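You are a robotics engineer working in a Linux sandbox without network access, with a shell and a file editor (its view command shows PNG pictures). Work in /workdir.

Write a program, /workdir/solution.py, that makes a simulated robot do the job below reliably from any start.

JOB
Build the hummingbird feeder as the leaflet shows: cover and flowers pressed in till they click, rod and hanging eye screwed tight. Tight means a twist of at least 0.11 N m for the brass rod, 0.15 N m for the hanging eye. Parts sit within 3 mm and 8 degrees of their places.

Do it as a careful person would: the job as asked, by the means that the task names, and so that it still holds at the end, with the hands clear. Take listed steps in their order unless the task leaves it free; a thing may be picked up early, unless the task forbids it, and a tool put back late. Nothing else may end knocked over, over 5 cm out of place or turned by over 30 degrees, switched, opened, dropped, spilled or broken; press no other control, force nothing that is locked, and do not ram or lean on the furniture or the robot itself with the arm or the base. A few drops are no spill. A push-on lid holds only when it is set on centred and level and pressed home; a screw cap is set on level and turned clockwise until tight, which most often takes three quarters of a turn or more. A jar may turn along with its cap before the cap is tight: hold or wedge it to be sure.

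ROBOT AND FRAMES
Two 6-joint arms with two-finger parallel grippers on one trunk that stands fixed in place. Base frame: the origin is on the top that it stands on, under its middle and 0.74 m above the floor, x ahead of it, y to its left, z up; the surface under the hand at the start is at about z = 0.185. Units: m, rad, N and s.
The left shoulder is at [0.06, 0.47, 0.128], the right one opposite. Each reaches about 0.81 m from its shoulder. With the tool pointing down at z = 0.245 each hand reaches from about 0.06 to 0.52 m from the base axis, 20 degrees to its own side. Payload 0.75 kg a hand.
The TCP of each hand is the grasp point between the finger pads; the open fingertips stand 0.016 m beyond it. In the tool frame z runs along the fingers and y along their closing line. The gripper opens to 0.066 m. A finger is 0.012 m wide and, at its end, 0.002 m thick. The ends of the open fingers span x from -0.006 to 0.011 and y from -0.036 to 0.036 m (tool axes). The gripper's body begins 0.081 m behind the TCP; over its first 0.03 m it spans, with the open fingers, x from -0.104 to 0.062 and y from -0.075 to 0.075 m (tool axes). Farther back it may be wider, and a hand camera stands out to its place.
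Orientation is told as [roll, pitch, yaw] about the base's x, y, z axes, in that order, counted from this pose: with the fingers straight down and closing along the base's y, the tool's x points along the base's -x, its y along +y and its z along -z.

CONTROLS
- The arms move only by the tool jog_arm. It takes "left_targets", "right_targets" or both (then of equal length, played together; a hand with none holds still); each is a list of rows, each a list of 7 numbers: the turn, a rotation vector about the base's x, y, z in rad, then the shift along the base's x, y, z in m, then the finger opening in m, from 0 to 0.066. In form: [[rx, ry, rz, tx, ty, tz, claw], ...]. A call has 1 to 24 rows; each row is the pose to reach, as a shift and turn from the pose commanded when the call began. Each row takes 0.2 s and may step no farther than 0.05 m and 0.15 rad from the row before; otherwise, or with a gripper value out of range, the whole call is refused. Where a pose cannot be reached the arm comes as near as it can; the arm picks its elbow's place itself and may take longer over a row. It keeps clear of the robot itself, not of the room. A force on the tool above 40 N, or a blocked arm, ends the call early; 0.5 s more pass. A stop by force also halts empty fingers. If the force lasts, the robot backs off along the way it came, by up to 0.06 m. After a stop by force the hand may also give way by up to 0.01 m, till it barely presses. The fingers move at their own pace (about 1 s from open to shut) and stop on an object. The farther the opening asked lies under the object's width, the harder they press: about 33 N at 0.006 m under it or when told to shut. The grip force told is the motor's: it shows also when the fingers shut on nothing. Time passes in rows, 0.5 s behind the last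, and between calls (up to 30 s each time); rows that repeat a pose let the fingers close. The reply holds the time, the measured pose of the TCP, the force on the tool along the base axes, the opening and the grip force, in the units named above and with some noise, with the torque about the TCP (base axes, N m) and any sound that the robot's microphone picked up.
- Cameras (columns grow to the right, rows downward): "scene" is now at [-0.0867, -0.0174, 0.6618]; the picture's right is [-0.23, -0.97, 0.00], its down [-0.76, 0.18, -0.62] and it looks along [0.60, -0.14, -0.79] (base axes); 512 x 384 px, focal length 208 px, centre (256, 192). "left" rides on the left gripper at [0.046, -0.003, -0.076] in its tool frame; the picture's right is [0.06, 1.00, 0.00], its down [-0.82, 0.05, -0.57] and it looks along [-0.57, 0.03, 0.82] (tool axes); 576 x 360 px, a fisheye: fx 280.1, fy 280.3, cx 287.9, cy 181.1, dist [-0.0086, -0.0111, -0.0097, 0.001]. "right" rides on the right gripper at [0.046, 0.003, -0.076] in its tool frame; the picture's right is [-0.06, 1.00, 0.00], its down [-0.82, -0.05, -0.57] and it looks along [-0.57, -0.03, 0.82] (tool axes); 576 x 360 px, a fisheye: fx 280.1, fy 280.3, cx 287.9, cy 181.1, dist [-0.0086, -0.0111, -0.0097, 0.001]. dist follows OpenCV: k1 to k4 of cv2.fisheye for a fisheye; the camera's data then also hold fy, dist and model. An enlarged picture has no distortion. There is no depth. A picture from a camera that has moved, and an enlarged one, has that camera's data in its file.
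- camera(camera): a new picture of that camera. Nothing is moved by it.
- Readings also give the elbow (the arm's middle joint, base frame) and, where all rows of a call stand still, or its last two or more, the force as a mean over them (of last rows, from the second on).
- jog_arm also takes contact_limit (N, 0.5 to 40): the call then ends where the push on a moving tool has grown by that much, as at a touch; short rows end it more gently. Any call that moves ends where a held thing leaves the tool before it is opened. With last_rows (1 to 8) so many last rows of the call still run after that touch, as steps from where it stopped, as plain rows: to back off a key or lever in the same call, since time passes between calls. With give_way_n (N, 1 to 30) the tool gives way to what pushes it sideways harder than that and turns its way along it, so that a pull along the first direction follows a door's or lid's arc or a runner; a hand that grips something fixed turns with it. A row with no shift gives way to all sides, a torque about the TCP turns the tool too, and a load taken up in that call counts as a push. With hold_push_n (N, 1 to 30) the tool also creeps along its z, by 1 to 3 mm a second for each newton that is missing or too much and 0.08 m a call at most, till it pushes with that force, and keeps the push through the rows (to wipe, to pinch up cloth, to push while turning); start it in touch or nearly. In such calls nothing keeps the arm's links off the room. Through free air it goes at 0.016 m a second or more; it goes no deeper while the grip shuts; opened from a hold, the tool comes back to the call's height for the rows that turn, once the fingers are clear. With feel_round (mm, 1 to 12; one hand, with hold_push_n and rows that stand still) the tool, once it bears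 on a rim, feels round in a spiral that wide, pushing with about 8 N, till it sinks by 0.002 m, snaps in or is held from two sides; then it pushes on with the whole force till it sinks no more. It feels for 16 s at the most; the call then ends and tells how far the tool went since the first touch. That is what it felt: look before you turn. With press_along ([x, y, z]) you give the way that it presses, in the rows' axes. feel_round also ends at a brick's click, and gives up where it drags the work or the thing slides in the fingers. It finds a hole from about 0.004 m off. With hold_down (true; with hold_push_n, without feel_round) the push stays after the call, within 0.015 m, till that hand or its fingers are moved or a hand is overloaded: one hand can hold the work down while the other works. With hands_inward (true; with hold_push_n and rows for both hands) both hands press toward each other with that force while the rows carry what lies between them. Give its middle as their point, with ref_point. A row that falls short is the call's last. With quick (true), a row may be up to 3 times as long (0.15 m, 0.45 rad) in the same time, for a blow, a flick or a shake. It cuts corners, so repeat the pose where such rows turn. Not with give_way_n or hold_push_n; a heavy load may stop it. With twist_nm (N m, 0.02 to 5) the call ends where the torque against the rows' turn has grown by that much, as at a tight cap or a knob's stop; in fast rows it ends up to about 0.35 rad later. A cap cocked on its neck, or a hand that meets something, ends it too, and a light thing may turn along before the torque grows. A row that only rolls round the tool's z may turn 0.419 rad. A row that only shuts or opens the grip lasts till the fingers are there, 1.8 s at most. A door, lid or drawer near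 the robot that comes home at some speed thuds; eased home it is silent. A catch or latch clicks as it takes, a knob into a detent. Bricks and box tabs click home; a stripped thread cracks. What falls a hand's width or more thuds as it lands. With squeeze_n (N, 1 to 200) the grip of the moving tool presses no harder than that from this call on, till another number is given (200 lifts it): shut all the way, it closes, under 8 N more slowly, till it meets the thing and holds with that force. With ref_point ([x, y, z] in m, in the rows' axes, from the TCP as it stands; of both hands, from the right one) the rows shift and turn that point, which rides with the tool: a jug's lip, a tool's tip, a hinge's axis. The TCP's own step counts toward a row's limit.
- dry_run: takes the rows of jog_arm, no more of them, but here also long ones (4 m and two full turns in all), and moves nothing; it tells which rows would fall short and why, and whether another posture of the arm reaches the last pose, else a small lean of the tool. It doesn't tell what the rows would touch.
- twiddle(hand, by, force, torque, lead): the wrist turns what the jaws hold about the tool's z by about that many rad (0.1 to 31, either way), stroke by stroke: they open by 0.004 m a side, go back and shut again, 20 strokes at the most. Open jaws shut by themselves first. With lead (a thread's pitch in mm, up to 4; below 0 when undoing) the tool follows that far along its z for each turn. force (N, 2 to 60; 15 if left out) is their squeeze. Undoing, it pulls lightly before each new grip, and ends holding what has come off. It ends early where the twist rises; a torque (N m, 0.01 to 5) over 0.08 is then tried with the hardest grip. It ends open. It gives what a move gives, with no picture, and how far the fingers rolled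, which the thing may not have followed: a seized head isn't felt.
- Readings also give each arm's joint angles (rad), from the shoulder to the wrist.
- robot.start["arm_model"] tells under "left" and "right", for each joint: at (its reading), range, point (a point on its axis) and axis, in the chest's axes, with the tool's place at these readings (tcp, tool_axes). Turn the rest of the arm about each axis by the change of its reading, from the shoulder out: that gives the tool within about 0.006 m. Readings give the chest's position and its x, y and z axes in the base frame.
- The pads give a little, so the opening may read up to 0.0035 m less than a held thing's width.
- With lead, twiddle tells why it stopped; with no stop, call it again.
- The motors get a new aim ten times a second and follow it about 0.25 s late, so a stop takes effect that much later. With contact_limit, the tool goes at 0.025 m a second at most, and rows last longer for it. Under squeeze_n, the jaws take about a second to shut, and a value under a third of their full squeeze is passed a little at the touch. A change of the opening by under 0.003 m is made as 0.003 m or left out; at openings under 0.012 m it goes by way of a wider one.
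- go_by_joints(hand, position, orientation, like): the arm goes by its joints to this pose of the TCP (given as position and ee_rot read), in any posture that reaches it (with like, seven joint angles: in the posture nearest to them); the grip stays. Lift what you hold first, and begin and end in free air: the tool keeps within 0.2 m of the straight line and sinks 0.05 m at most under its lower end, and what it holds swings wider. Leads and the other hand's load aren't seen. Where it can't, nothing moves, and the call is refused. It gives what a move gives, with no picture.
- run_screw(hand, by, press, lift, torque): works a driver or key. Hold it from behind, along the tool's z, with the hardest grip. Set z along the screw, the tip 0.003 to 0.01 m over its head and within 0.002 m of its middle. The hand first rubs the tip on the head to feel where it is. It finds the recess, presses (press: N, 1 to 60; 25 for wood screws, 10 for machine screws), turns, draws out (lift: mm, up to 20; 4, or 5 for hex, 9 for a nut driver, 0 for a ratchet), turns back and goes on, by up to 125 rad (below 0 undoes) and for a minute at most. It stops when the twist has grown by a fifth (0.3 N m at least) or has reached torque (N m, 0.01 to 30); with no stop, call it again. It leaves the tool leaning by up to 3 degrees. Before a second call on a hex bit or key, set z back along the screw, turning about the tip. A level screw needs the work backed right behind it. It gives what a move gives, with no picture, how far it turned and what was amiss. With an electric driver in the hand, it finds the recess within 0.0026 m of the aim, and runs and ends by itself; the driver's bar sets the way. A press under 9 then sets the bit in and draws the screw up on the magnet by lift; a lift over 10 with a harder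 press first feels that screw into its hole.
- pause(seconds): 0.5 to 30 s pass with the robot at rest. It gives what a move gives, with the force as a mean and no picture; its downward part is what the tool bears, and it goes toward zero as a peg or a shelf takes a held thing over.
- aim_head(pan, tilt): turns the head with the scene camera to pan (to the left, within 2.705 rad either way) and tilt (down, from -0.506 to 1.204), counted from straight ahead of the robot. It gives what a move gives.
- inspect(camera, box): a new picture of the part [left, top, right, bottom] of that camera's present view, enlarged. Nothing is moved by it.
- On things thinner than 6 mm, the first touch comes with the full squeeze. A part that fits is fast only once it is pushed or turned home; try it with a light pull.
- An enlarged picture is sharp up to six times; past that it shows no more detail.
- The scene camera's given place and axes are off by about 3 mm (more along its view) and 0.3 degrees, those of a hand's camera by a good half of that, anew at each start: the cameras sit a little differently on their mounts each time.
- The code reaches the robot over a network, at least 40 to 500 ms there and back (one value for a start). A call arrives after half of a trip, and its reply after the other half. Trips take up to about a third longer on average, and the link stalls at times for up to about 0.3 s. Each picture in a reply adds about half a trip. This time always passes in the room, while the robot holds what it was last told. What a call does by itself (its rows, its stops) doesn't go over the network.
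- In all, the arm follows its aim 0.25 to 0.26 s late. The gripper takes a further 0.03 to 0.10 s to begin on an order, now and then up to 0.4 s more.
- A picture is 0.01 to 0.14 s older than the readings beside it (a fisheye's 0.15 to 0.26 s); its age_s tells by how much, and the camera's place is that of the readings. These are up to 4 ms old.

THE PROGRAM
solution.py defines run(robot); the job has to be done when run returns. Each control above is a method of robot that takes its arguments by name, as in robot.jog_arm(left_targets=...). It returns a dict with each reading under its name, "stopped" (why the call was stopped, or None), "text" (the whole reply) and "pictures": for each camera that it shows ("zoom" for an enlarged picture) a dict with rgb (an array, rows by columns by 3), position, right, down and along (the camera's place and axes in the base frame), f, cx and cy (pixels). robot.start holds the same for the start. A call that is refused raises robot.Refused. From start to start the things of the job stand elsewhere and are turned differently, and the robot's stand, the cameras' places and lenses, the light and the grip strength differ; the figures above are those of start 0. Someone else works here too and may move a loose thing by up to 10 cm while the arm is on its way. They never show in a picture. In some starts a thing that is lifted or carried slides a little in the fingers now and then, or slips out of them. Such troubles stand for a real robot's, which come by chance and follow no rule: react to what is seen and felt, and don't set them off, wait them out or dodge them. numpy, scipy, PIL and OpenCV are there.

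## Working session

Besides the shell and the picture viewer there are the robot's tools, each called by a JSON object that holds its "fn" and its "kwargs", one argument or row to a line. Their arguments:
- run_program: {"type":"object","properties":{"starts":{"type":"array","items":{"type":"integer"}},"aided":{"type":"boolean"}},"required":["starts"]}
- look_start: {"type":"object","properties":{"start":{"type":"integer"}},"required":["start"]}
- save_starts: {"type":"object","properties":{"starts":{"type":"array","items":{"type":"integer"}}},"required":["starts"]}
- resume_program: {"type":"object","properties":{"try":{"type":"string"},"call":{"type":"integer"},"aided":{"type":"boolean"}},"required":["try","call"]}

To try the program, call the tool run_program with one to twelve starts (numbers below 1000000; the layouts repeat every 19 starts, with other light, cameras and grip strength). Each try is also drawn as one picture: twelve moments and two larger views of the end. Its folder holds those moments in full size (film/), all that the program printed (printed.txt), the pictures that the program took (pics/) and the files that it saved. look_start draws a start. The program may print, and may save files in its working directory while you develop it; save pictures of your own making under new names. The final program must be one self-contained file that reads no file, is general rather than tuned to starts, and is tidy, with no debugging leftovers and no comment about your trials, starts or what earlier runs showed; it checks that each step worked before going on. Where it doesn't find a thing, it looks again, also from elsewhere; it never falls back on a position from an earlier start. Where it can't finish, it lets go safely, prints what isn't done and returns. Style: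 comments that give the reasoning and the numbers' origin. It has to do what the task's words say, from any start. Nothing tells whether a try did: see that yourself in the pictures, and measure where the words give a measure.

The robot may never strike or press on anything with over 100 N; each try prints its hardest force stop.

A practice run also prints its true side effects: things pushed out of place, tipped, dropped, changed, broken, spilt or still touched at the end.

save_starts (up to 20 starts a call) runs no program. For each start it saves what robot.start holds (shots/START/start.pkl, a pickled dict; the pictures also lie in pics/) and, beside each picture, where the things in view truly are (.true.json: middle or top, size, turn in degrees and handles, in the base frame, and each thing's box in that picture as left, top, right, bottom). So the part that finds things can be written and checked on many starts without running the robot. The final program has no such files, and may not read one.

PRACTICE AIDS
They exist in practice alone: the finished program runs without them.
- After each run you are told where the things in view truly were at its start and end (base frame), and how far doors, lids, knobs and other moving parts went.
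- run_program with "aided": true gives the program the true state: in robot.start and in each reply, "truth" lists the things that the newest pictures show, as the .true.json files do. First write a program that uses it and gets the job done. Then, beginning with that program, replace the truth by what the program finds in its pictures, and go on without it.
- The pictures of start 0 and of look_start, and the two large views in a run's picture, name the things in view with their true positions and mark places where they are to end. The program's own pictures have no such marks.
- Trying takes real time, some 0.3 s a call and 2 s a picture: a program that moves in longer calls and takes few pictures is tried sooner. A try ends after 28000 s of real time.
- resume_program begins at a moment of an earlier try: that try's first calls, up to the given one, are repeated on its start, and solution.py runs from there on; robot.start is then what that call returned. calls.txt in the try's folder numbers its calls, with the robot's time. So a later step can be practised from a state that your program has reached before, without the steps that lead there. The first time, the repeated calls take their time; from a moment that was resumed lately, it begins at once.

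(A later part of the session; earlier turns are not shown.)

```bash
cd /workdir && cat src/b_vision.py
```

```text
# ----------------------------------------------------------------------------------------------
# The parts, as edges to look for and as solids that hide edges. A part's origin is the middle
# of its foot, its z runs up its axis.
# ----------------------------------------------------------------------------------------------


def circle(radius, z, x=0.0, y=0.0, middle=0.0, span=2 * np.pi, count=None):
    """Points of a level circle or arc, each with its tangent."""
    count = count or int(min(90, 10 + 1.6 * radius) * span / (2 * np.pi)) + 1
    a = middle + span * ((np.arange(count) + 0.5) / count - 0.5)
    return np.c_[x + radius * np.cos(a), y + radius * np.sin(a), z + 0 * a, -np.sin(a), np.cos(a), 0 * a]


def line(start, end, count):
    start, end = np.array(start, float), np.array(end, float)
    return np.c_[np.linspace(start, end, count), np.tile(unit(end - start), (count, 1))]


def around(radius, count):
    return [(radius * np.cos(a), radius * np.sin(a)) for a in 2 * np.pi * np.arange(count) / count]


def wire(middle, radius):
    """Points of a round wire's skin, 15 degrees apart round its middle line, each with its normal."""
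    first = unit(np.cross(middle[:, 3:], (0.3, 0.5, 0.8)))
    normals = np.vstack([x * first + y * np.cross(middle[:, 3:], first) for x, y in around(1, 24)])
    return np.c_[np.tile(middle[:, :3], (24, 1)) + radius * normals, normals]


class Shape:
    """What shows: creases, which are fixed edges, sides, which are upright cylinders (radius,
    bottom, top, x, y), and wires. What hides: tubes (inner, outer, bottom, top, x, y) and balls
    (middles, radius); veils are clear tubes, which only take the colour from other parts.
    spin is the turn after which the part looks the same, 0 for a round one."""

    def __init__(self, name, colour, creases, sides=(), wires=(), tubes=(), veils=(), balls=None, spin=0.0):
        self.name, self.colour, self.balls, self.spin = name, colour, balls, spin
        self.creases, self.skin = np.vstack(creases), np.vstack([np.zeros((0, 6)), *wires])
        self.sides = [(*side, 0.0, 0.0)[:5] for side in sides]
        self.tubes, self.veils = ([(*tube, 0.0, 0.0)[:6] for tube in kind] for kind in (tubes, veils))
        self.points = points = self.edges(np.array([1e3, 0, 1e3]))[:, :3]
        self.height = points[:, 2].max()
        self.radius = np.linalg.norm(points[:, :2], axis=1).max()
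        self.middle = np.array([0, 0, self.height / 2])
        self.hull = np.array([(x, y, z) for x, y in around(1.04 * self.radius, 12) for z in (0, self.height)])
        self.size = np.linalg.norm(points - self.middle, axis=1).max()

    def edges(self, eye):
        """The creases and the outlines as they show from the eye, in the part's frame."""
        found = [self.creases]
        for radius, bottom, top, x, y in self.sides:
            toward = np.arctan2(eye[1] - y, eye[0] - x)
            half = np.arccos(min(1.0, radius / (np.hypot(eye[0] - x, eye[1] - y) + 1e-9)))
            for a in (toward - half, toward + half):
                foot = (x + radius * np.cos(a), y + radius * np.sin(a))
                found.append(line((*foot, bottom + 0.7), (*foot, top - 0.7), int(3 + (top - bottom) / 3)))
        rays = unit(self.skin[:, :3] - eye)
        grazed = abs((rays * self.skin[:, 3:]).sum(1)) < 0.11
        return np.vstack(found + [np.c_[self.skin[grazed, :3], np.cross(rays[grazed], self.skin[grazed, 3:])]])

    def hides(self, points, eye, own=False):
        """Which points have one of the solids, shrunk by 0.3 mm, between them and the eye."""
        way, hidden = eye - points, np.zeros(len(points), bool)
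        flat = (way[:, :2] ** 2).sum(1) + 1e-9
        rise = np.where(abs(way[:, 2]) < 1e-6, 1e-6, way[:, 2])
        for inner, outer, bottom, top, x, y in self.tubes + ([] if own else self.veils):
            start = points[:, :2] - (x, y)
            nearest = -(start * way[:, :2]).sum(1) / flat
            miss = (start ** 2).sum(1) / flat - nearest ** 2
            within = np.sqrt(np.maximum((outer - 0.3) ** 2 / flat - miss, 0))
            bore = np.sqrt(np.maximum((inner + 0.3) ** 2 / flat - miss, 0)) * (inner > 0)
            a, b = (bottom + 0.3 - points[:, 2]) / rise, (top - 0.3 - points[:, 2]) / rise
            enter = np.maximum(np.maximum(np.minimum(a, b), nearest - within), 0)
            leave = np.minimum(np.minimum(np.maximum(a, b), nearest + within), 1)
            hidden |= (leave > enter) & ~((enter > nearest - bore) & (leave < nearest + bore))
        if self.balls:
            middles, radius = self.balls
            to = middles - points[:, None]
            ahead = (to * unit(way)[:, None]).sum(2).clip(0)
            hidden |= ((to ** 2).sum(2) - ahead ** 2).min(1, initial=1e3) < (radius - 0.3) ** 2
        return hidden


class Group:
    """Parts that are fast to one another, seen as one shape in the frame of the first."""

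    def __init__(self, members):
        self.members, first = members, members[0][0]
        self.name, self.colour, self.spin = first.name, None, first.spin
        self.radius, self.middle, self.size = first.radius, first.middle, first.size

    def edges(self, eye):
        found = [(local, shape.edges(carry(inverse(local), eye))) for shape, local in self.members]
        return np.vstack([np.c_[carry(local, edges[:, :3]), edges[:, 3:] @ local[:3, :3].T] for local, edges in found])

    def hides(self, points, eye, own=False):
        return np.any([shape.hides(carry(inverse(local), points), carry(inverse(local), eye), own)
                       for shape, local in self.members], axis=0)


class Block:
    """A convex body, such as a piece of a gripper."""

    def __init__(self, corners, margin=0.0):
        hull = ConvexHull(corners)
        self.corners = corners[hull.vertices]
        self.faces = np.unique(hull.equations.round(6), axis=0) - [0, 0, 0, margin]

    def gap(self, points):
        """The distance to the nearest point; beside an edge it is reckoned a little short."""
        return (points @ self.faces[:, :3].T + self.faces[:, 3]).max(1).min(initial=1e3)

    def hides(self, points, eye):
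        start = points @ self.faces[:, :3].T + self.faces[:, 3]
        slope = (eye - points) @ self.faces[:, :3].T
        share = -start / np.where(abs(slope) < 1e-9, 1e-9, slope)
        return np.where(slope < 0, share, 0).max(1).clip(0) < np.where(slope >= 0, share, 1).min(1).clip(None, 1)


def gripper_blocks(width, margin=0.0):
    """Both fingers, each widening from 12 x 2 mm at its end to 55 x 19 mm, and the body."""
    sections = (16, (-4, 8), (0, 2)), (-45, (-22, 33), (2, 21)), (-75, (-22, 28), (2, 21))
    fingers = [[(x, side * (width / 2 + y), z) for z, xs, ys in sections for x in xs for y in ys] for side in (1, -1)]
    body = list(itertools.product((-104, 62), (-75, 75), (-81, -180)))
    return [Block(np.array(corners, float), margin) for corners in (*fingers, body)]


# The sizes are measured in enlarged pictures from the hand cameras.
PORTS = around(48, 3)
BASIN = Shape("basin", None,
              [circle(68.6, 36.6), circle(66.4, 36.6), circle(76, 4.8), circle(76, 6.7), circle(70, 6.7),
               circle(8, 4.6), circle(2.1, 65), circle(3, 58.2)],
              sides=[(8, 6, 55), (3, 58, 64), (70, 8, 34)], tubes=[(70, 76, 4.8, 6.7), (0, 3, 58, 64.3)],
              veils=[(66.4, 69, 0, 36.6)])
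RING = Shape("perch ring", "red", [circle(radius, z) for radius in (71.2, 75) for z in (0, 13.3)],
             wires=[wire(circle(96.1, 25.5), 2.95)] + [wire(line((*a, 11), (*b, 22), 8), 2.5)
                                                      for a, b in zip(around(78, 4), around(92, 4))],
             tubes=[(71.2, 75, 0, 13.3), (94, 98.2, 23.5, 27.5)], spin=np.pi / 2)
COVER = Shape("cover", "red",
              [circle(74, 0), circle(74, 12), circle(17, 12), circle(17, 30), circle(8.6, 30)]
              + [circle(radius, 14, *port) for port in PORTS for radius in (11, 6.1)],
              sides=[(17, 12, 30), (74, 0, 12)], tubes=[(8.6, 74, 0, 12), (8.6, 17, 11, 30)], spin=2 * np.pi / 3)
FLOWER = Shape("flower", "yellow",
               [circle(1.6, 19.7), circle(3.5, 0)]
               + [circle(radius, z, x, y, np.arctan2(y, x), 2.2)
                  for radius, out, z in ((6.3, 7.7, 13.2), (6.5, 8, 22), (5.45, 6.5, 23)) for x, y in around(out, 6)],
               sides=[(4.5, 1, 10)] + [(6.4, 15, 21, *petal) for petal in around(7.9, 6)],
               tubes=[(8, 12.5, 18, 22), (0, 9, 13, 19.8), (0, 4.5, 1, 14)]
               + [(0, 6.55, 13, 19.8, *petal) for petal in around(7.7, 6)], spin=np.pi / 3)
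ROD = Shape("brass rod", "brass",
            [circle(10.7, 0), circle(9.4, 19), circle(4, 19), circle(9, 66.5), circle(9, 69.7), circle(3, 69.7),
             circle(3, 94), circle(2, 103)],
            sides=[(10.8, 0, 18), (4, 19, 66.5), (3, 69.7, 94)],
            tubes=[(0, 10.7, 0, 18), (0, 4, 0, 67), (0, 9, 66.5, 69.7), (0, 3, 0, 102)])
MOAT = Shape("moat cup", "red", [circle(24, 0), circle(24, 23), circle(21.1, 23), circle(7, 26), circle(3.55, 26)],
             sides=[(24, 0, 23), (7, 5, 26)], tubes=[(21.1, 24, 0, 23), (3.55, 24, 0, 3), (3.55, 7, 0, 26)])
LOOP = circle(12.8, 0, count=64)[:, [0, 2, 1, 3, 5, 4]] + [0, 0, 30.1, 0, 0, 0]
EYE = Shape("hanging eye", "brass", [circle(10.7, 0, count=40), circle(10.7, 14.6), circle(9.2, 16, count=40)],
            sides=[(10.8, 0, 15)], wires=[wire(LOOP[::2], 2.15)], tubes=[(0, 10.7, 0, 14.6), (0, 9.2, 0, 16)],
            balls=(LOOP[:, :3], 2.15), spin=np.pi)
# The leaflet stands on a board that leans back toward the robot, on a plate with two ribs.
BOARD = np.vstack([line((-58, -208, 263), (-58, 208, 263), 40)]
                  + [line((-58, y, 263), (97, y, 3), 25) for y in (-208, 208)])
LEAFLET = Shape("leaflet", None,
                [BOARD[:40], line((-99, -207, 3), (-99, 207, 3), 40)]
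                + [line((-99, y, 3), (60, y, 3), 25) for y in (-207, 207)]
                + [line((-87, y, 5), (-30, y, 200), 25) for y in (-125, 125)])


# ----------------------------------------------------------------------------------------------
# Seeing: a part's pose is the one at which its edges lie on the picture's edges.
# ----------------------------------------------------------------------------------------------


def colour_mask(rgb, colour):
    """By ratios, and loosely, as the colour cast varies: wood may pass for yellow."""
    red, green, blue = cv2.GaussianBlur(rgb.astype(np.float32), (0, 0), 0.8).transpose(2, 0, 1) + 1
    is_red = (green < 0.62 * red) & (green - blue < 0.4 * (red - green)) & (red > 40)
    is_yellow = (blue < 0.66 * green) & (green - blue > 0.5 * (red - green)) & (red > 50)
    # Brass mirrors the red parts beside it.
    return {"red": is_red, "yellow": is_yellow, "brass": is_yellow | (blue < 0.55 * red) & (red > 30)}[colour]


class Picture:
    """An enlarged picture, which has no distortion."""

    def __init__(self, data, arm, screens):
        self.rgb, self.arm, self.screens = np.asarray(data["rgb"]), arm, screens
        self.focal, self.centre = data["f"], np.array([data["cx"], data["cy"]]) - 0.5
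        self.smooth = cv2.GaussianBlur(self.rgb.astype(np.float32), (0, 0), 0.8)
        self.given = camera_pose(data)
        self.fields = {}
        if arm:
            self.joints = arm.backward(self.given @ inverse(arm.mount))

    @property
    def tool(self):
        return self.arm.forward(self.joints + self.arm.offset)

    @property
    def pose(self):
        return self.tool @ self.arm.mount if self.arm else self.given

    def doubt(self, place, across):
        """How far a resting part may seem off its place: across, in height (mm), in lean (rad)."""
        lean = 0.005
        if self.arm:
            rates = self.arm.rates(self.joints)[3:5]
            lean += np.sqrt(np.trace(rates @ np.linalg.solve(self.arm.certainty, rates.T)))
        return across, 6 + 100 * lean, lean + 0.15 * (lean_of(place) > 0.1)

    def pixels(self, points):
        """Where points of the camera's frame show."""
        return self.focal * points[..., :2] / np.maximum(points[..., 2:], 1.0) + self.centre

    def holds(self, pixels):
        return np.all((pixels > 3) & (pixels < np.array(self.rgb.shape[1::-1]) - 4), axis=-1)

    def outline(self, shape, local, screens):
        """The unhidden edge points of a part at a pose in the camera's frame: the points in
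        that frame, their pixels and the normals there."""
        eye = inverse(local)[:3, 3]
        edges = shape.edges(eye)
        edges = edges[~shape.hides(edges[:, :3], eye, own=True)]
        points = carry(local, edges[:, :3])
        seen = np.ones(len(points), bool)
        for screen, into in screens:
            seen &= ~screen.hides(carry(into, points), into[:3, 3])
        points, tangents = points[seen], edges[seen, 3:] @ local[:3, :3].T
        pixels = self.pixels(points)
        along = unit(self.pixels(points + 0.05 * tangents) - pixels)
        return points, pixels, np.c_[-along[:, 1], along[:, 0]]

    def field(self, colour, blur):
        """The edges' directions as doubled angles, of length 1 where the edge is clear. Clutter
        cancels out in them. Only edges beside the colour count."""
        key = colour, round(blur, 1)
        if key not in self.fields:
            dx, dy = (cv2.Sobel(self.smooth, -1, *order) / 8 for order in ((1, 0), (0, 1)))
            xx, yy, xy = (cv2.GaussianBlur(v.sum(2), (0, 0), 1.0) for v in (dx * dx, dy * dy, dx * dy))
            field = np.dstack([xx - yy, 2 * xy]) / (xx + yy + 12)[..., None]
            if colour:
                field *= cv2.dilate(colour_mask(self.rgb, colour).astype(np.uint8), np.ones((7, 7)))[..., None]
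            self.fields[key] = cv2.GaussianBlur(field, (0, 0), blur)
        return self.fields[key]

    def edge_offsets(self, pixels, normals, reach):
        """How far along each normal the edge lies, or nan. From afar it isn't clear which edge
        is the right one, so all pull alike."""
        steps = np.arange(-reach - 1, reach + 1.01, 0.5)
        profile = 0
        for aside in (-1.5, 0, 1.5):
            at = (pixels + aside * normals[:, ::-1] * (-1, 1))[:, None] + normals[:, None] * steps[:, None]
            profile += cv2.remap(self.smooth, at.astype(np.float32), None, cv2.INTER_LINEAR,
                                 borderMode=cv2.BORDER_REPLICATE) / 3
        slope = np.linalg.norm(profile[:, 2:] - profile[:, :-2], axis=2)
        before, here, after, steps = slope[:, :-2], slope[:, 1:-1], slope[:, 2:], steps[2:-2]
        merit = ((here >= after) & (here > before) & (here > 2.5)) * np.sqrt(here.clip(0, 15))
        merit = merit * np.exp(-2 * (steps / (reach + 1)) ** 2)
        if reach > 3:
            return np.where(merit.any(1), merit @ steps / (merit.sum(1) + 1e-9), np.nan)
        best = np.arange(len(pixels)), merit.argmax(1)
        nudge = 0.25 * (before - after)[best] / np.minimum((before - 2 * here + after)[best], -1e-6)
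        return np.where(merit[best] > 0, steps[best[1]] + nudge, np.nan)


class Sight:
    """A part as one picture shows it. match is the share of its unhidden edge that was found."""

    def __init__(self, shape, picture, local, spread, match, shown):
        self.shape, self.picture, self.local = shape, picture, local
        self.spread, self.match, self.shown = spread, match, shown

    @property
    def pose(self):
        return self.picture.pose @ self.local


def screens_in(picture, others):
    """What may hide a part, each with the step from the camera's frame into its own."""
    camera = picture.pose
    return picture.screens + [(shape, inverse(place) @ camera) for shape, place in others]


def fit(shape, picture, guess, doubt, others=(), widest=12):
    """Gauss-Newton steps from a guess, with edges sought ever nearer, down to 2 pixels.
    doubt holds how far the guess may be off: across, in height (mm) and in lean (rad)."""
    camera, screens = picture.pose, screens_in(picture, others)
    weights = 1 / np.array([doubt[0], doubt[0], doubt[1], doubt[2], doubt[2], doubt[2]]) ** 2
    prior = np.diag(weights)
    prior[3:, 3:] += np.outer(guess[:3, 2], guess[:3, 2]) * (10 - weights[5])
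    now, normal = guess, prior
    for reach in np.r_[np.geomspace(widest, 2, widest + 2), 2]:
        points, pixels, normals = picture.outline(shape, inverse(camera) @ now, screens)
        inside = picture.holds(pixels)
        if inside.sum() < 12:
            return Sight(shape, picture, inverse(camera) @ now, np.linalg.inv(prior), 0.0, 0.0)
        points, pixels, normals = points[inside], pixels[inside], normals[inside]
        offsets = picture.edge_offsets(pixels, normals, round(reach))
        found, offsets = ~np.isnan(offsets), np.nan_to_num(offsets)
        rates = np.c_[picture.focal * normals, -((pixels - picture.centre) * normals).sum(1)] / points[:, 2:]
        rates = rates @ camera[:3, :3].T
        rates = np.c_[rates, np.cross(carry(camera, points) - now[:3, 3], rates)]
        trust = found / (1 + (offsets / (0.3 * reach)) ** 2) ** 2 / (0.3 * reach) ** 2
        normal = prior + rates.T @ (trust[:, None] * rates)
        step = np.linalg.solve(normal, rates.T @ (trust * offsets) + prior @ np.concatenate(difference(now, guess)))
        now = pose(now[:3, 3] + step[:3], turn(step[3:]) @ now[:3, :3])
    # An edge counts as found within a pixel, or within the 0.15 mm to which the sizes are known.
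    good = found & (abs(offsets) < max(1.0, 0.15 * picture.focal / points[:, 2].mean()))
    field = picture.field(shape.colour, 0.5)[tuple(np.round(pixels[:, ::-1]).astype(int).T)]
    good &= (field * doubled(normals)).sum(1) > 0.1
    whole = len(picture.outline(shape, inverse(camera) @ now, [])[0])
    return Sight(shape, picture, inverse(camera) @ now, np.linalg.inv(normal), good.mean(), len(good) / whole)


def doubled(normals):
    return np.c_[normals[:, 0] ** 2 - normals[:, 1] ** 2, 2 * normals[:, 0] * normals[:, 1]]


def ticks(span, step, most):
    """0, and to either side of it up to so many values, about a step apart, within the span."""
    count = min(int(span / step), most)
    return np.arange(-count, count + 1) * span / (count + 0.5)


def spins(shape, guess, step=4):
    """The guess, spun all round in steps that move the part's rim by about so many mm."""
    return [spun(guess, angle) for angle in ticks(shape.spin / 2, step / shape.radius, 12)]


def variations(shape, guess, heights, leans, twists=(0,)):
    middle = carry(guess, shape.middle)
    return [shifted(turned(spun(guess, twist), (x, y, 0), middle), UP * height)
            for height, x, y, twist in itertools.product(heights, leans, leans, twists)]


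def hunt(shape, picture, guesses, reach, others=(), keep=3):
    """Slides each guess over a level square of that reach, and gives the poses whose edges
    agree best with the picture's."""
    camera, screens, ranked = picture.pose, screens_in(picture, others), []
    scale = picture.focal / max(carry(inverse(camera), guesses[0][:3, 3])[2], 30)
    step = max(reach / 14, 2 / scale)
    field = picture.field(shape.colour, max(1.0, 0.6 * step * scale))
    steps = step * np.arange(-round(reach / step), round(reach / step) + 1)
    shifts = np.array([(x, y, 0) for x in steps for y in steps])
    for guess in guesses:
        points, _, normals = picture.outline(shape, inverse(camera) @ guess, screens)
        if len(points) < 12:
            continue
        pixels = picture.pixels(points + (shifts @ camera[:3, :3])[:, None])
        met = cv2.remap(field, pixels.astype(np.float32), None, cv2.INTER_LINEAR)
        scores = (met * doubled(normals)).sum((1, 2)) / (len(points) + 30)
        grid = scores.reshape(len(steps), -1).astype(np.float32)
        peaks = np.flatnonzero(grid >= cv2.dilate(grid, np.ones((3, 3))))
        ranked += [(scores[i], shifted(guess, shifts[i])) for i in peaks[np.argsort(-scores[peaks])[:keep]]]
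    return sorted(ranked, key=lambda entry: -entry[0])[:keep]


def locate(shape, picture, guesses, reach, doubt, others=(), any_spin=True):
    """The best sight of a part within reach of one of the guesses."""
    guess, rim = guesses[0], 1 / shape.size
    guesses = [varied for guess in guesses
               for varied in variations(shape, guess, ticks(doubt[1], 4, 2), ticks(doubt[2], 3 * rim, 2))]
    starts = [place for _, place in hunt(shape, picture, guesses, reach, others, keep=2)]
    if any_spin and shape.spin:
        starts = [best for place in starts for _, best in hunt(shape, picture, spins(shape, place), 3, others, 1)]
    # Glints on brass can lead a fit away from a start that is good already, hence the narrow ones.
    best = max((fit(shape, picture, place, doubt, others, widest) for place in [guess] + starts for widest in (12, 4)),
               key=lambda sight: sight.match)
    # A fit can catch on a neighbouring edge. A start some 2 mm further along may free it.
    while 0.25 < best.match < 0.85:
        near = variations(shape, best.pose, ticks(min(doubt[1], 3), 2, 1), ticks(min(doubt[2], 3 * rim), rim, 1),
                          ticks(min(shape.spin, 3 / shape.radius), 1e-3, 1))
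        before = best.match
        best = max([best] + [fit(shape, picture, place, doubt, others, 5)
                             for _, place in hunt(shape, picture, near, 3, others)], key=lambda sight: sight.match)
        if best.match < before + 0.03:
            break
    return best


def scan(shape, picture, middle, reach, guesses, others, keep):
    """Seeks a part all over a square of the table, lying as one of the guesses at the origin."""
    steps = 80 * np.arange(-(reach // 80), reach // 80 + 1)
    into, ranked = inverse(picture.pose), []
    for x, y in itertools.product(middle[0] + steps, middle[1] + steps):
        if np.all(abs(picture.pixels(carry(into, (x, y, 0))) / picture.rgb.shape[1::-1] - 0.5) < 0.6):
            ranked += hunt(shape, picture, [shifted(guess, (x, y, 0)) for guess in guesses], 42, keep=2)
    sights = []
    for _, place in sorted(ranked, key=lambda entry: -entry[0]):
        if len(sights) < keep and all(norm(place[:2, 3] - s.pose[:2, 3]) > 15 for s in sights):
            sights.append(locate(shape, picture, [place], 4, picture.doubt(place, 5), others))
    return sorted(sights, key=lambda s: -s.match)
```

```bash
cd /workdir && cat src/c_arm.py
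```

```text
# ----------------------------------------------------------------------------------------------
# The arms. Joints here: waist, upper arm's elevation, elbow's bend, forearm roll, wrist pitch,
# wrist roll.
# ----------------------------------------------------------------------------------------------

OPEN = 66.0
WRIST_TO_TOOL = np.array([[0.0, 0, 1], [0, 1, 0], [-1, 0, 0]])
# A joint rests SAG short of its command under the arm's weight, and friction lets it stop up to
# SLACK to either side of that (rad): the middle and half the gap of where it stops coming from
# above and from below. The shoulder's grow with the wrist's reach, by the second row for each metre.
SAG = np.array([[0.0, -3, -5.5, 0, 0, 0], [0, 57, 0, 0, 0, 0]]) * 1e-3
SLACK = np.array([[2.5, 6, 7, 1.5, 2.8, 3], [0, 29, 0, 0, 0, 0]]) * 1e-3
# N m a radian, from the torque readings while the tool is pressed on the table.
STIFFNESS = np.array([150.0, 300, 450, 63, 200, 30])
# The ranges of arm_model in these joints. The elbow stays bent and the wrist unstraightened,
# as the arm loses a freedom there.
LOWEST = np.array([-3.0, 0.17, 0.2, -2.9, 0.15, -3.0])
HIGHEST = np.array([3.0, 3.1, 2.85, 2.9, 2.17, 3.0])
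# Kept free in plans, for the joints' offsets (up to 6 degrees) and for later corrections.
SPARE = np.array([0.1, 0.08, 0.28, 0.2, 0.12, 0.15])


class Arm:
    """One arm. Poses given to it and told by it are true ones, as far as it is calibrated."""

    def __init__(self, robot, side):
        self.robot, self.side = robot, side
        start = robot.start
        model = start["arm_model"][side]
        points = 1000 * np.array(model["point"] + [model["tcp"]])
        self.shoulder = points[1] + 1000 * np.array(start["chest position"])
        self.links = [norm(points[b] - points[a]) for a, b in ((1, 3), (3, 5), (5, 7))]
        self.offset, self.bias = np.zeros(6), np.zeros(6)
        self.opening, self.in_step, self.board = OPEN, False, np.zeros((0, 3))
        self.held, self.grip, self.source, self.clicked = None, None, None, False
        self.take(start)
        self.command = self.joints
        self.mount = inverse(self.forward(self.joints)) @ camera_pose(start["pictures"][side])
        # The joints' zeros may each be some degrees off, but in such a way that the TCP is
        # only some millimetres off.
        rates = self.rates(np.array([0.0, 1.1, 1.3, 0.0, 1.3, 0.0]))[:3]
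        self.certainty = np.diag(1 / (np.array([1.5, 1.5, 2, 3, 3, 3]) * DEG) ** 2) + rates.T @ rates / 4.0 ** 2

    def forward(self, joints):
        waist, upper, bend = joints[:3]
        angles = np.array([upper, upper - bend])
        out, up = self.links[:2] @ np.cos(angles), self.links[:2] @ np.sin(angles)
        axes = (Rotation.from_euler("ZY", [waist, bend - upper])
                * Rotation.from_euler("XYX", joints[3:])).as_matrix() @ WRIST_TO_TOOL
        return pose(self.shoulder + [out * np.cos(waist), out * np.sin(waist), up] + self.links[2] * axes[:, 2], axes)

    def backward(self, tool):
        first, second, hand = self.links
        wrist = tool[:3, 3] - hand * tool[:3, 2] - self.shoulder
        waist = np.arctan2(wrist[1], wrist[0])
        bend = np.arccos(np.clip((wrist @ wrist - first ** 2 - second ** 2) / (2 * first * second), -1, 1))
        upper = (np.arctan2(wrist[2], norm(wrist[:2]))
                 + np.arctan2(second * np.sin(bend), first + second * np.cos(bend)))
        m = Rotation.from_euler("ZY", [waist, bend - upper]).as_matrix().T @ tool[:3, :3] @ WRIST_TO_TOOL.T
        return np.array([waist, upper, bend, np.arctan2(m[1, 0], -m[2, 0]),
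                         np.arccos(np.clip(m[0, 0], -1, 1)), np.arctan2(m[0, 1], m[0, 2])])

    def rates(self, joints):
        """The tool's shift and turn for each radian of each joint."""
        here = self.forward(joints)
        return np.array([np.concatenate(difference(here, self.forward(joints + step)))
                         for step in 1e-6 * np.eye(6)]).T * 1e6

    def reaches(self, tool, spare=1.0):
        joints = self.backward(tool)
        return (np.all(joints - self.offset > LOWEST + spare * SPARE)
                and np.all(joints - self.offset < HIGHEST - spare * SPARE) and self.elbow_room(joints) > 15 * spare)

    def elbow_room(self, joints):
        """The gap between the leaflet's board and the links, taken as rows of balls. The upper arm
        runs 0.2 rad above the line to the elbow and then hooks down to it."""
        upper, lower = joints[1], joints[1] - joints[2]
        above, to_elbow, onward = (np.array([np.cos(joints[0]) * np.cos(a), np.sin(joints[0]) * np.cos(a), np.sin(a)])
                                   for a in (upper + 0.2, upper, lower))
        lengths = np.linspace(0, 300, 11)
        balls = self.shoulder + np.vstack([np.outer(lengths, above), self.links[0] * to_elbow + np.outer(lengths, onward)])
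        radii = np.r_[[35] * 11, 65, [45] * 10]
        return (np.linalg.norm(balls[:, None] - self.board, axis=2) - radii[:, None]).min(initial=1e3)

    def strain(self, tool):
        """A cost for a rolled wrist and a stretched elbow, which make small moves inexact. With the
        elbow bent by under 0.65 rad, friction alone can read as the 40 N that stop a move."""
        joints = self.backward(tool)
        return 4 * max(0, 0.9 - joints[2]) ** 2 + 0.3 * joints[3] ** 2 + 0.08 * joints[5] ** 2

    def within_reach(self, tool):
        """The pose, drawn toward the shoulder as far as needed."""
        for _ in range(60):
            if self.backward(tool)[2] > LOWEST[2] + 0.1:
                break
            tool = shifted(tool, 5 * unit((self.shoulder - tool[:3, 3]) * (1, 1, 0)))
        return tool

    def heading_to(self, place):
        return np.arctan2(place[1] - self.shoulder[1], place[0] - self.shoulder[0])

    def distance_to(self, place):
        return norm(place[:2] - self.shoulder[:2])

    @property
    def tool(self):
        return self.forward(self.joints + self.offset)

    def command_for(self, joints, way=0):
        """The command under which joints that turn this way stop at these readings."""
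        reach = self.links[0] * np.cos(joints[1]) + self.links[1] * np.cos(joints[1] - joints[2])
        return joints + self.bias + (1, max(reach, 200) / 1000) @ (SAG + way * SLACK)

    def take(self, reply):
        """Takes over the readings of a reply."""
        axes = Rotation.from_euler("xyz", reply[self.side + "_ee_rot"]).as_matrix() @ FINGERS_DOWN
        self.joints = self.backward(pose(1000 * np.array(reply[self.side + "_position"]), axes))
        self.width = 1000 * reply[self.side + "_gripper_width"]
        self.force = np.array(reply[self.side + "_contact_force"])
        self.torque = np.array(reply[self.side + "_ft_torque"])
        self.clicked |= "snap" in reply["text"]
        self.reply = reply

    def calibrate(self, sight):
        """Learns the joints' offsets from a level part: it seems to lean as the camera does. One
        that leans far more than they can account for really does."""
        rows = self.rates(sight.picture.joints + self.offset)[3:5]
        errors = turn_between(sight.pose[:3, 2], UP)[:2]
        noise = 9 * sight.spread[3:5, 3:5] + np.eye(2) * (0.2 * DEG) ** 2
        # The offsets drift a little with posture and load, so old sights fade.
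        spread = np.linalg.inv(self.certainty) + np.eye(6) * (0.02 * DEG) ** 2
        if errors @ np.linalg.solve(rows @ spread @ rows.T + noise, errors) > 25:
            return
        self.certainty = np.linalg.inv(spread) + rows.T @ np.linalg.solve(noise, rows)
        self.offset = self.offset + np.linalg.solve(self.certainty, rows.T @ np.linalg.solve(noise, errors))

    def jump(self, goal):
        """Rows count from the last command, which no reading tells, and which a stop of either
        arm shifts. This move gives it outright. If it is refused, rows still do, only less exactly."""
        joints = self.backward(goal) - self.offset
        command = self.command_for(joints, np.sign(np.round(joints - self.joints, 2)))
        sent = self.forward(command)
        angles = Rotation.from_matrix(sent[:3, :3] @ FINGERS_DOWN).as_euler("xyz")
        try:
            self.take(self.robot.go_by_joints(hand=self.side, position=(sent[:3, 3] / 1000).tolist(),
                                              orientation=angles.tolist(),
                                              like=list(self.reply[self.side + "_joint angles"])))
            self.command, self.in_step = command, True
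        except self.robot.Refused:
            self.move(goal)

    def send(self, commands, rest=0, **options):
        """Plays joint commands, and then so many rows at rest. Gives why it was stopped, if it was."""
        path = [self.command]
        for a, b in zip([self.command, *commands], commands):
            # A row may step 50 mm and 0.15 rad, or 0.419 rad if it only rolls.
            most = 0.135 if any((b - a)[:5]) else 0.4
            steps = [self.rates(joints) @ (b - a) for joints in (a, b)]
            count = max(max(norm(step[:3]) / 45, norm(step[3:]) / most) for step in steps)
            path += list(np.linspace(a, b, int(count) + 2)[1:])
        path += path[-1:] * rest
        for first in range(0, len(path) - 1, 24):
            piece, rows = path[first:first + 25], []
            for joints in piece[1:]:
                shift, vector = difference(self.forward(piece[0]), self.forward(joints))
                rows.append([float(v) for v in (*vector, *shift / 1000, self.opening / 1000)])
            self.take(self.robot.jog_arm(**{self.side + "_targets": rows}, **options))
            self.command = piece[-1]
            if self.reply["stopped"]:
                self.command, self.in_step = self.joints, False
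                break
        return self.reply["stopped"]

    def follow(self, route, touching=False):
        """Runs through joint readings. A joint that is to turn gets its slack added at once, so
        that all set off together. One that isn't rests in the middle of it, where it stays put."""
        ways = np.diff([self.joints, *route], axis=0)
        ways = np.sign(ways) * (abs(ways) > 2e-4)
        if self.send([self.command_for(joints, way) for joints, way in zip(route, ways)], 1):
            raise Trouble(f"the {self.side} arm was stopped: {self.reply['stopped']}")
        miss = (route[-1] - self.joints) * abs(ways[-1]) * (not touching)
        if self.in_step:
            # Each call lands some mrad off by chance, so only a share of the miss is believed.
            self.bias = self.bias + 0.2 * np.clip(miss, -0.01, 0.01)
        else:
            self.command = self.command - miss

    def line(self, start, goal, speed):
        """The joint readings, row by row, of a straight line at the speed in mm a second."""
        shift, vector = difference(start, goal)
        count = int(np.ceil(max(norm(shift) / (0.2 * speed), norm(vector) / 0.12) - 1e-3))
        return [self.backward(between(start, goal, (i + 1) / count)) - self.offset for i in range(count)]

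    def swing(self, start, goal, speed):
        """The same for a move in which all joints turn evenly."""
        count = max(len(self.line(start, goal, speed)), 1)
        return list(np.linspace(self.backward(start), self.backward(goal), count + 1)[1:] - self.offset)

    def move(self, goal, speed=120.0, touching=False):
        self.follow(self.line(self.tool, goal, speed) or [self.joints], touching)

    def steer(self, point, target):
        """The turns of shoulder, forearm and wrist that take a point of the tool to the target.
        The shoulder gives the height, the other two the place; they have the least slack."""
        step, free = np.zeros(6), [1, 3, 4]
        for _ in range(2):
            joints = self.joints + self.offset + step
            tool, rates = self.forward(joints), self.rates(joints)[:, free]
            rates = rates[:3] + np.cross(rates[3:].T, tool[:3, :3] @ point).T
            step[free] += np.linalg.lstsq(rates, target - carry(tool, point), rcond=0.02)[0]
        return step

    def aim(self, point, target, within):
        """Trims the wrist till the shoulder alone would take the point to the target."""
        for _ in range(5):
            step = self.steer(point, target) * (0, 0, 0, 1, 1, 0)
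            step *= np.linalg.norm(self.rates(self.joints)[:2] * step, axis=0) > within
            if not any(step):
                break
            self.follow([self.joints + step])

    def dip(self, by, touching=True):
        """Sinks by the shoulder alone. If that is held up, no other joint runs on sideways."""
        step = np.array([0, -by / self.rates(self.joints)[2, 1], 0, 0, 0, 0])
        self.follow([self.joints + step * share for share in np.linspace(0, 1, int(abs(by) / 5) + 2)[1:]], touching)

    def settle(self, goal, within=0.6):
        """Corrects by the readings till the TCP is at the goal. A dip lands 2 mm off by chance."""
        for _ in range(2):
            shift, vector = difference(self.tool, goal)
            if norm(shift[:2]) > 4 or norm(vector) > 1.5 * DEG:
                self.move(goal, 40)
        for _ in range(5):
            self.aim(np.zeros(3), goal[:3, 3], within)
            if abs(self.tool[2, 3] - goal[2, 3]) < 1.6:
                break
            self.dip(0.8 * (self.tool[2, 3] - goal[2, 3]), touching=False)

    def wiggle(self):
        """Shakes the fingers 2.5 mm to and fro, each way twice, and goes on pressing as before."""
        self.send([self.command + 0.012 * way * np.eye(6)[joint] for joint in (3, 4) for way in (1, 0, -1, 0) * 2], 1)

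    def bearing(self, force):
        """How far the soft joints' commands must lie ahead to bear straight down with a force."""
        return -force * self.rates(self.joints)[2] / 1000 / STIFFNESS

    def bear(self, force):
        """The reading holds the joints' friction too, which fades over some seconds of pressing."""
        for _ in range(5):
            if self.force[2] > force - 3:
                break
            self.send([self.command + self.bearing(min(force - self.force[2], 9))], 1)

    def press(self, most, step=4.0):
        """Presses harder and harder, till something clicks or the force is reached."""
        for _ in range(int(1.6 * most / step)):
            if self.clicked or self.force[2] > most or self.send([self.command + self.bearing(step)], 2):
                break

    def roll(self, to, step=0.39, sink=0.0, **options):
        """Turns the wrist alone, by steps of so many rad a row, sinking that many mm a turn."""
        by = to - self.command[5]
        change = np.linalg.solve(self.rates(self.joints), [0, 0, -sink * by / (2 * np.pi), 0, 0, 0])
        change[5] = by
        self.send(list(self.command + np.outer(np.linspace(0, 1, int(abs(by) / step) + 2)[1:], change)), 1, **options)

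    def twist(self, point, by, force):
        """Turns clockwise about the vertical through a point of the tool, bearing down."""
        route = [self.backward(turned(self.tool, -UP * a, carry(self.tool, point))) - self.offset
                 for a in np.linspace(0, by, 7)[1:]]
        self.follow([joints + self.bearing(force) for joints in route], touching=True)

    def relax(self, opening=None):
        """Takes back whatever the command lies beyond a touch. Fingers that open meanwhile neither
        slide down what they held nor lift it."""
        self.opening = min(opening or self.opening, OPEN)
        self.send(list(np.linspace(self.command, self.command_for(self.joints), 4)[1:]), 3 if opening else 1)

    def shut(self):
        self.opening = 0.0
        self.send([self.command], 2)
```

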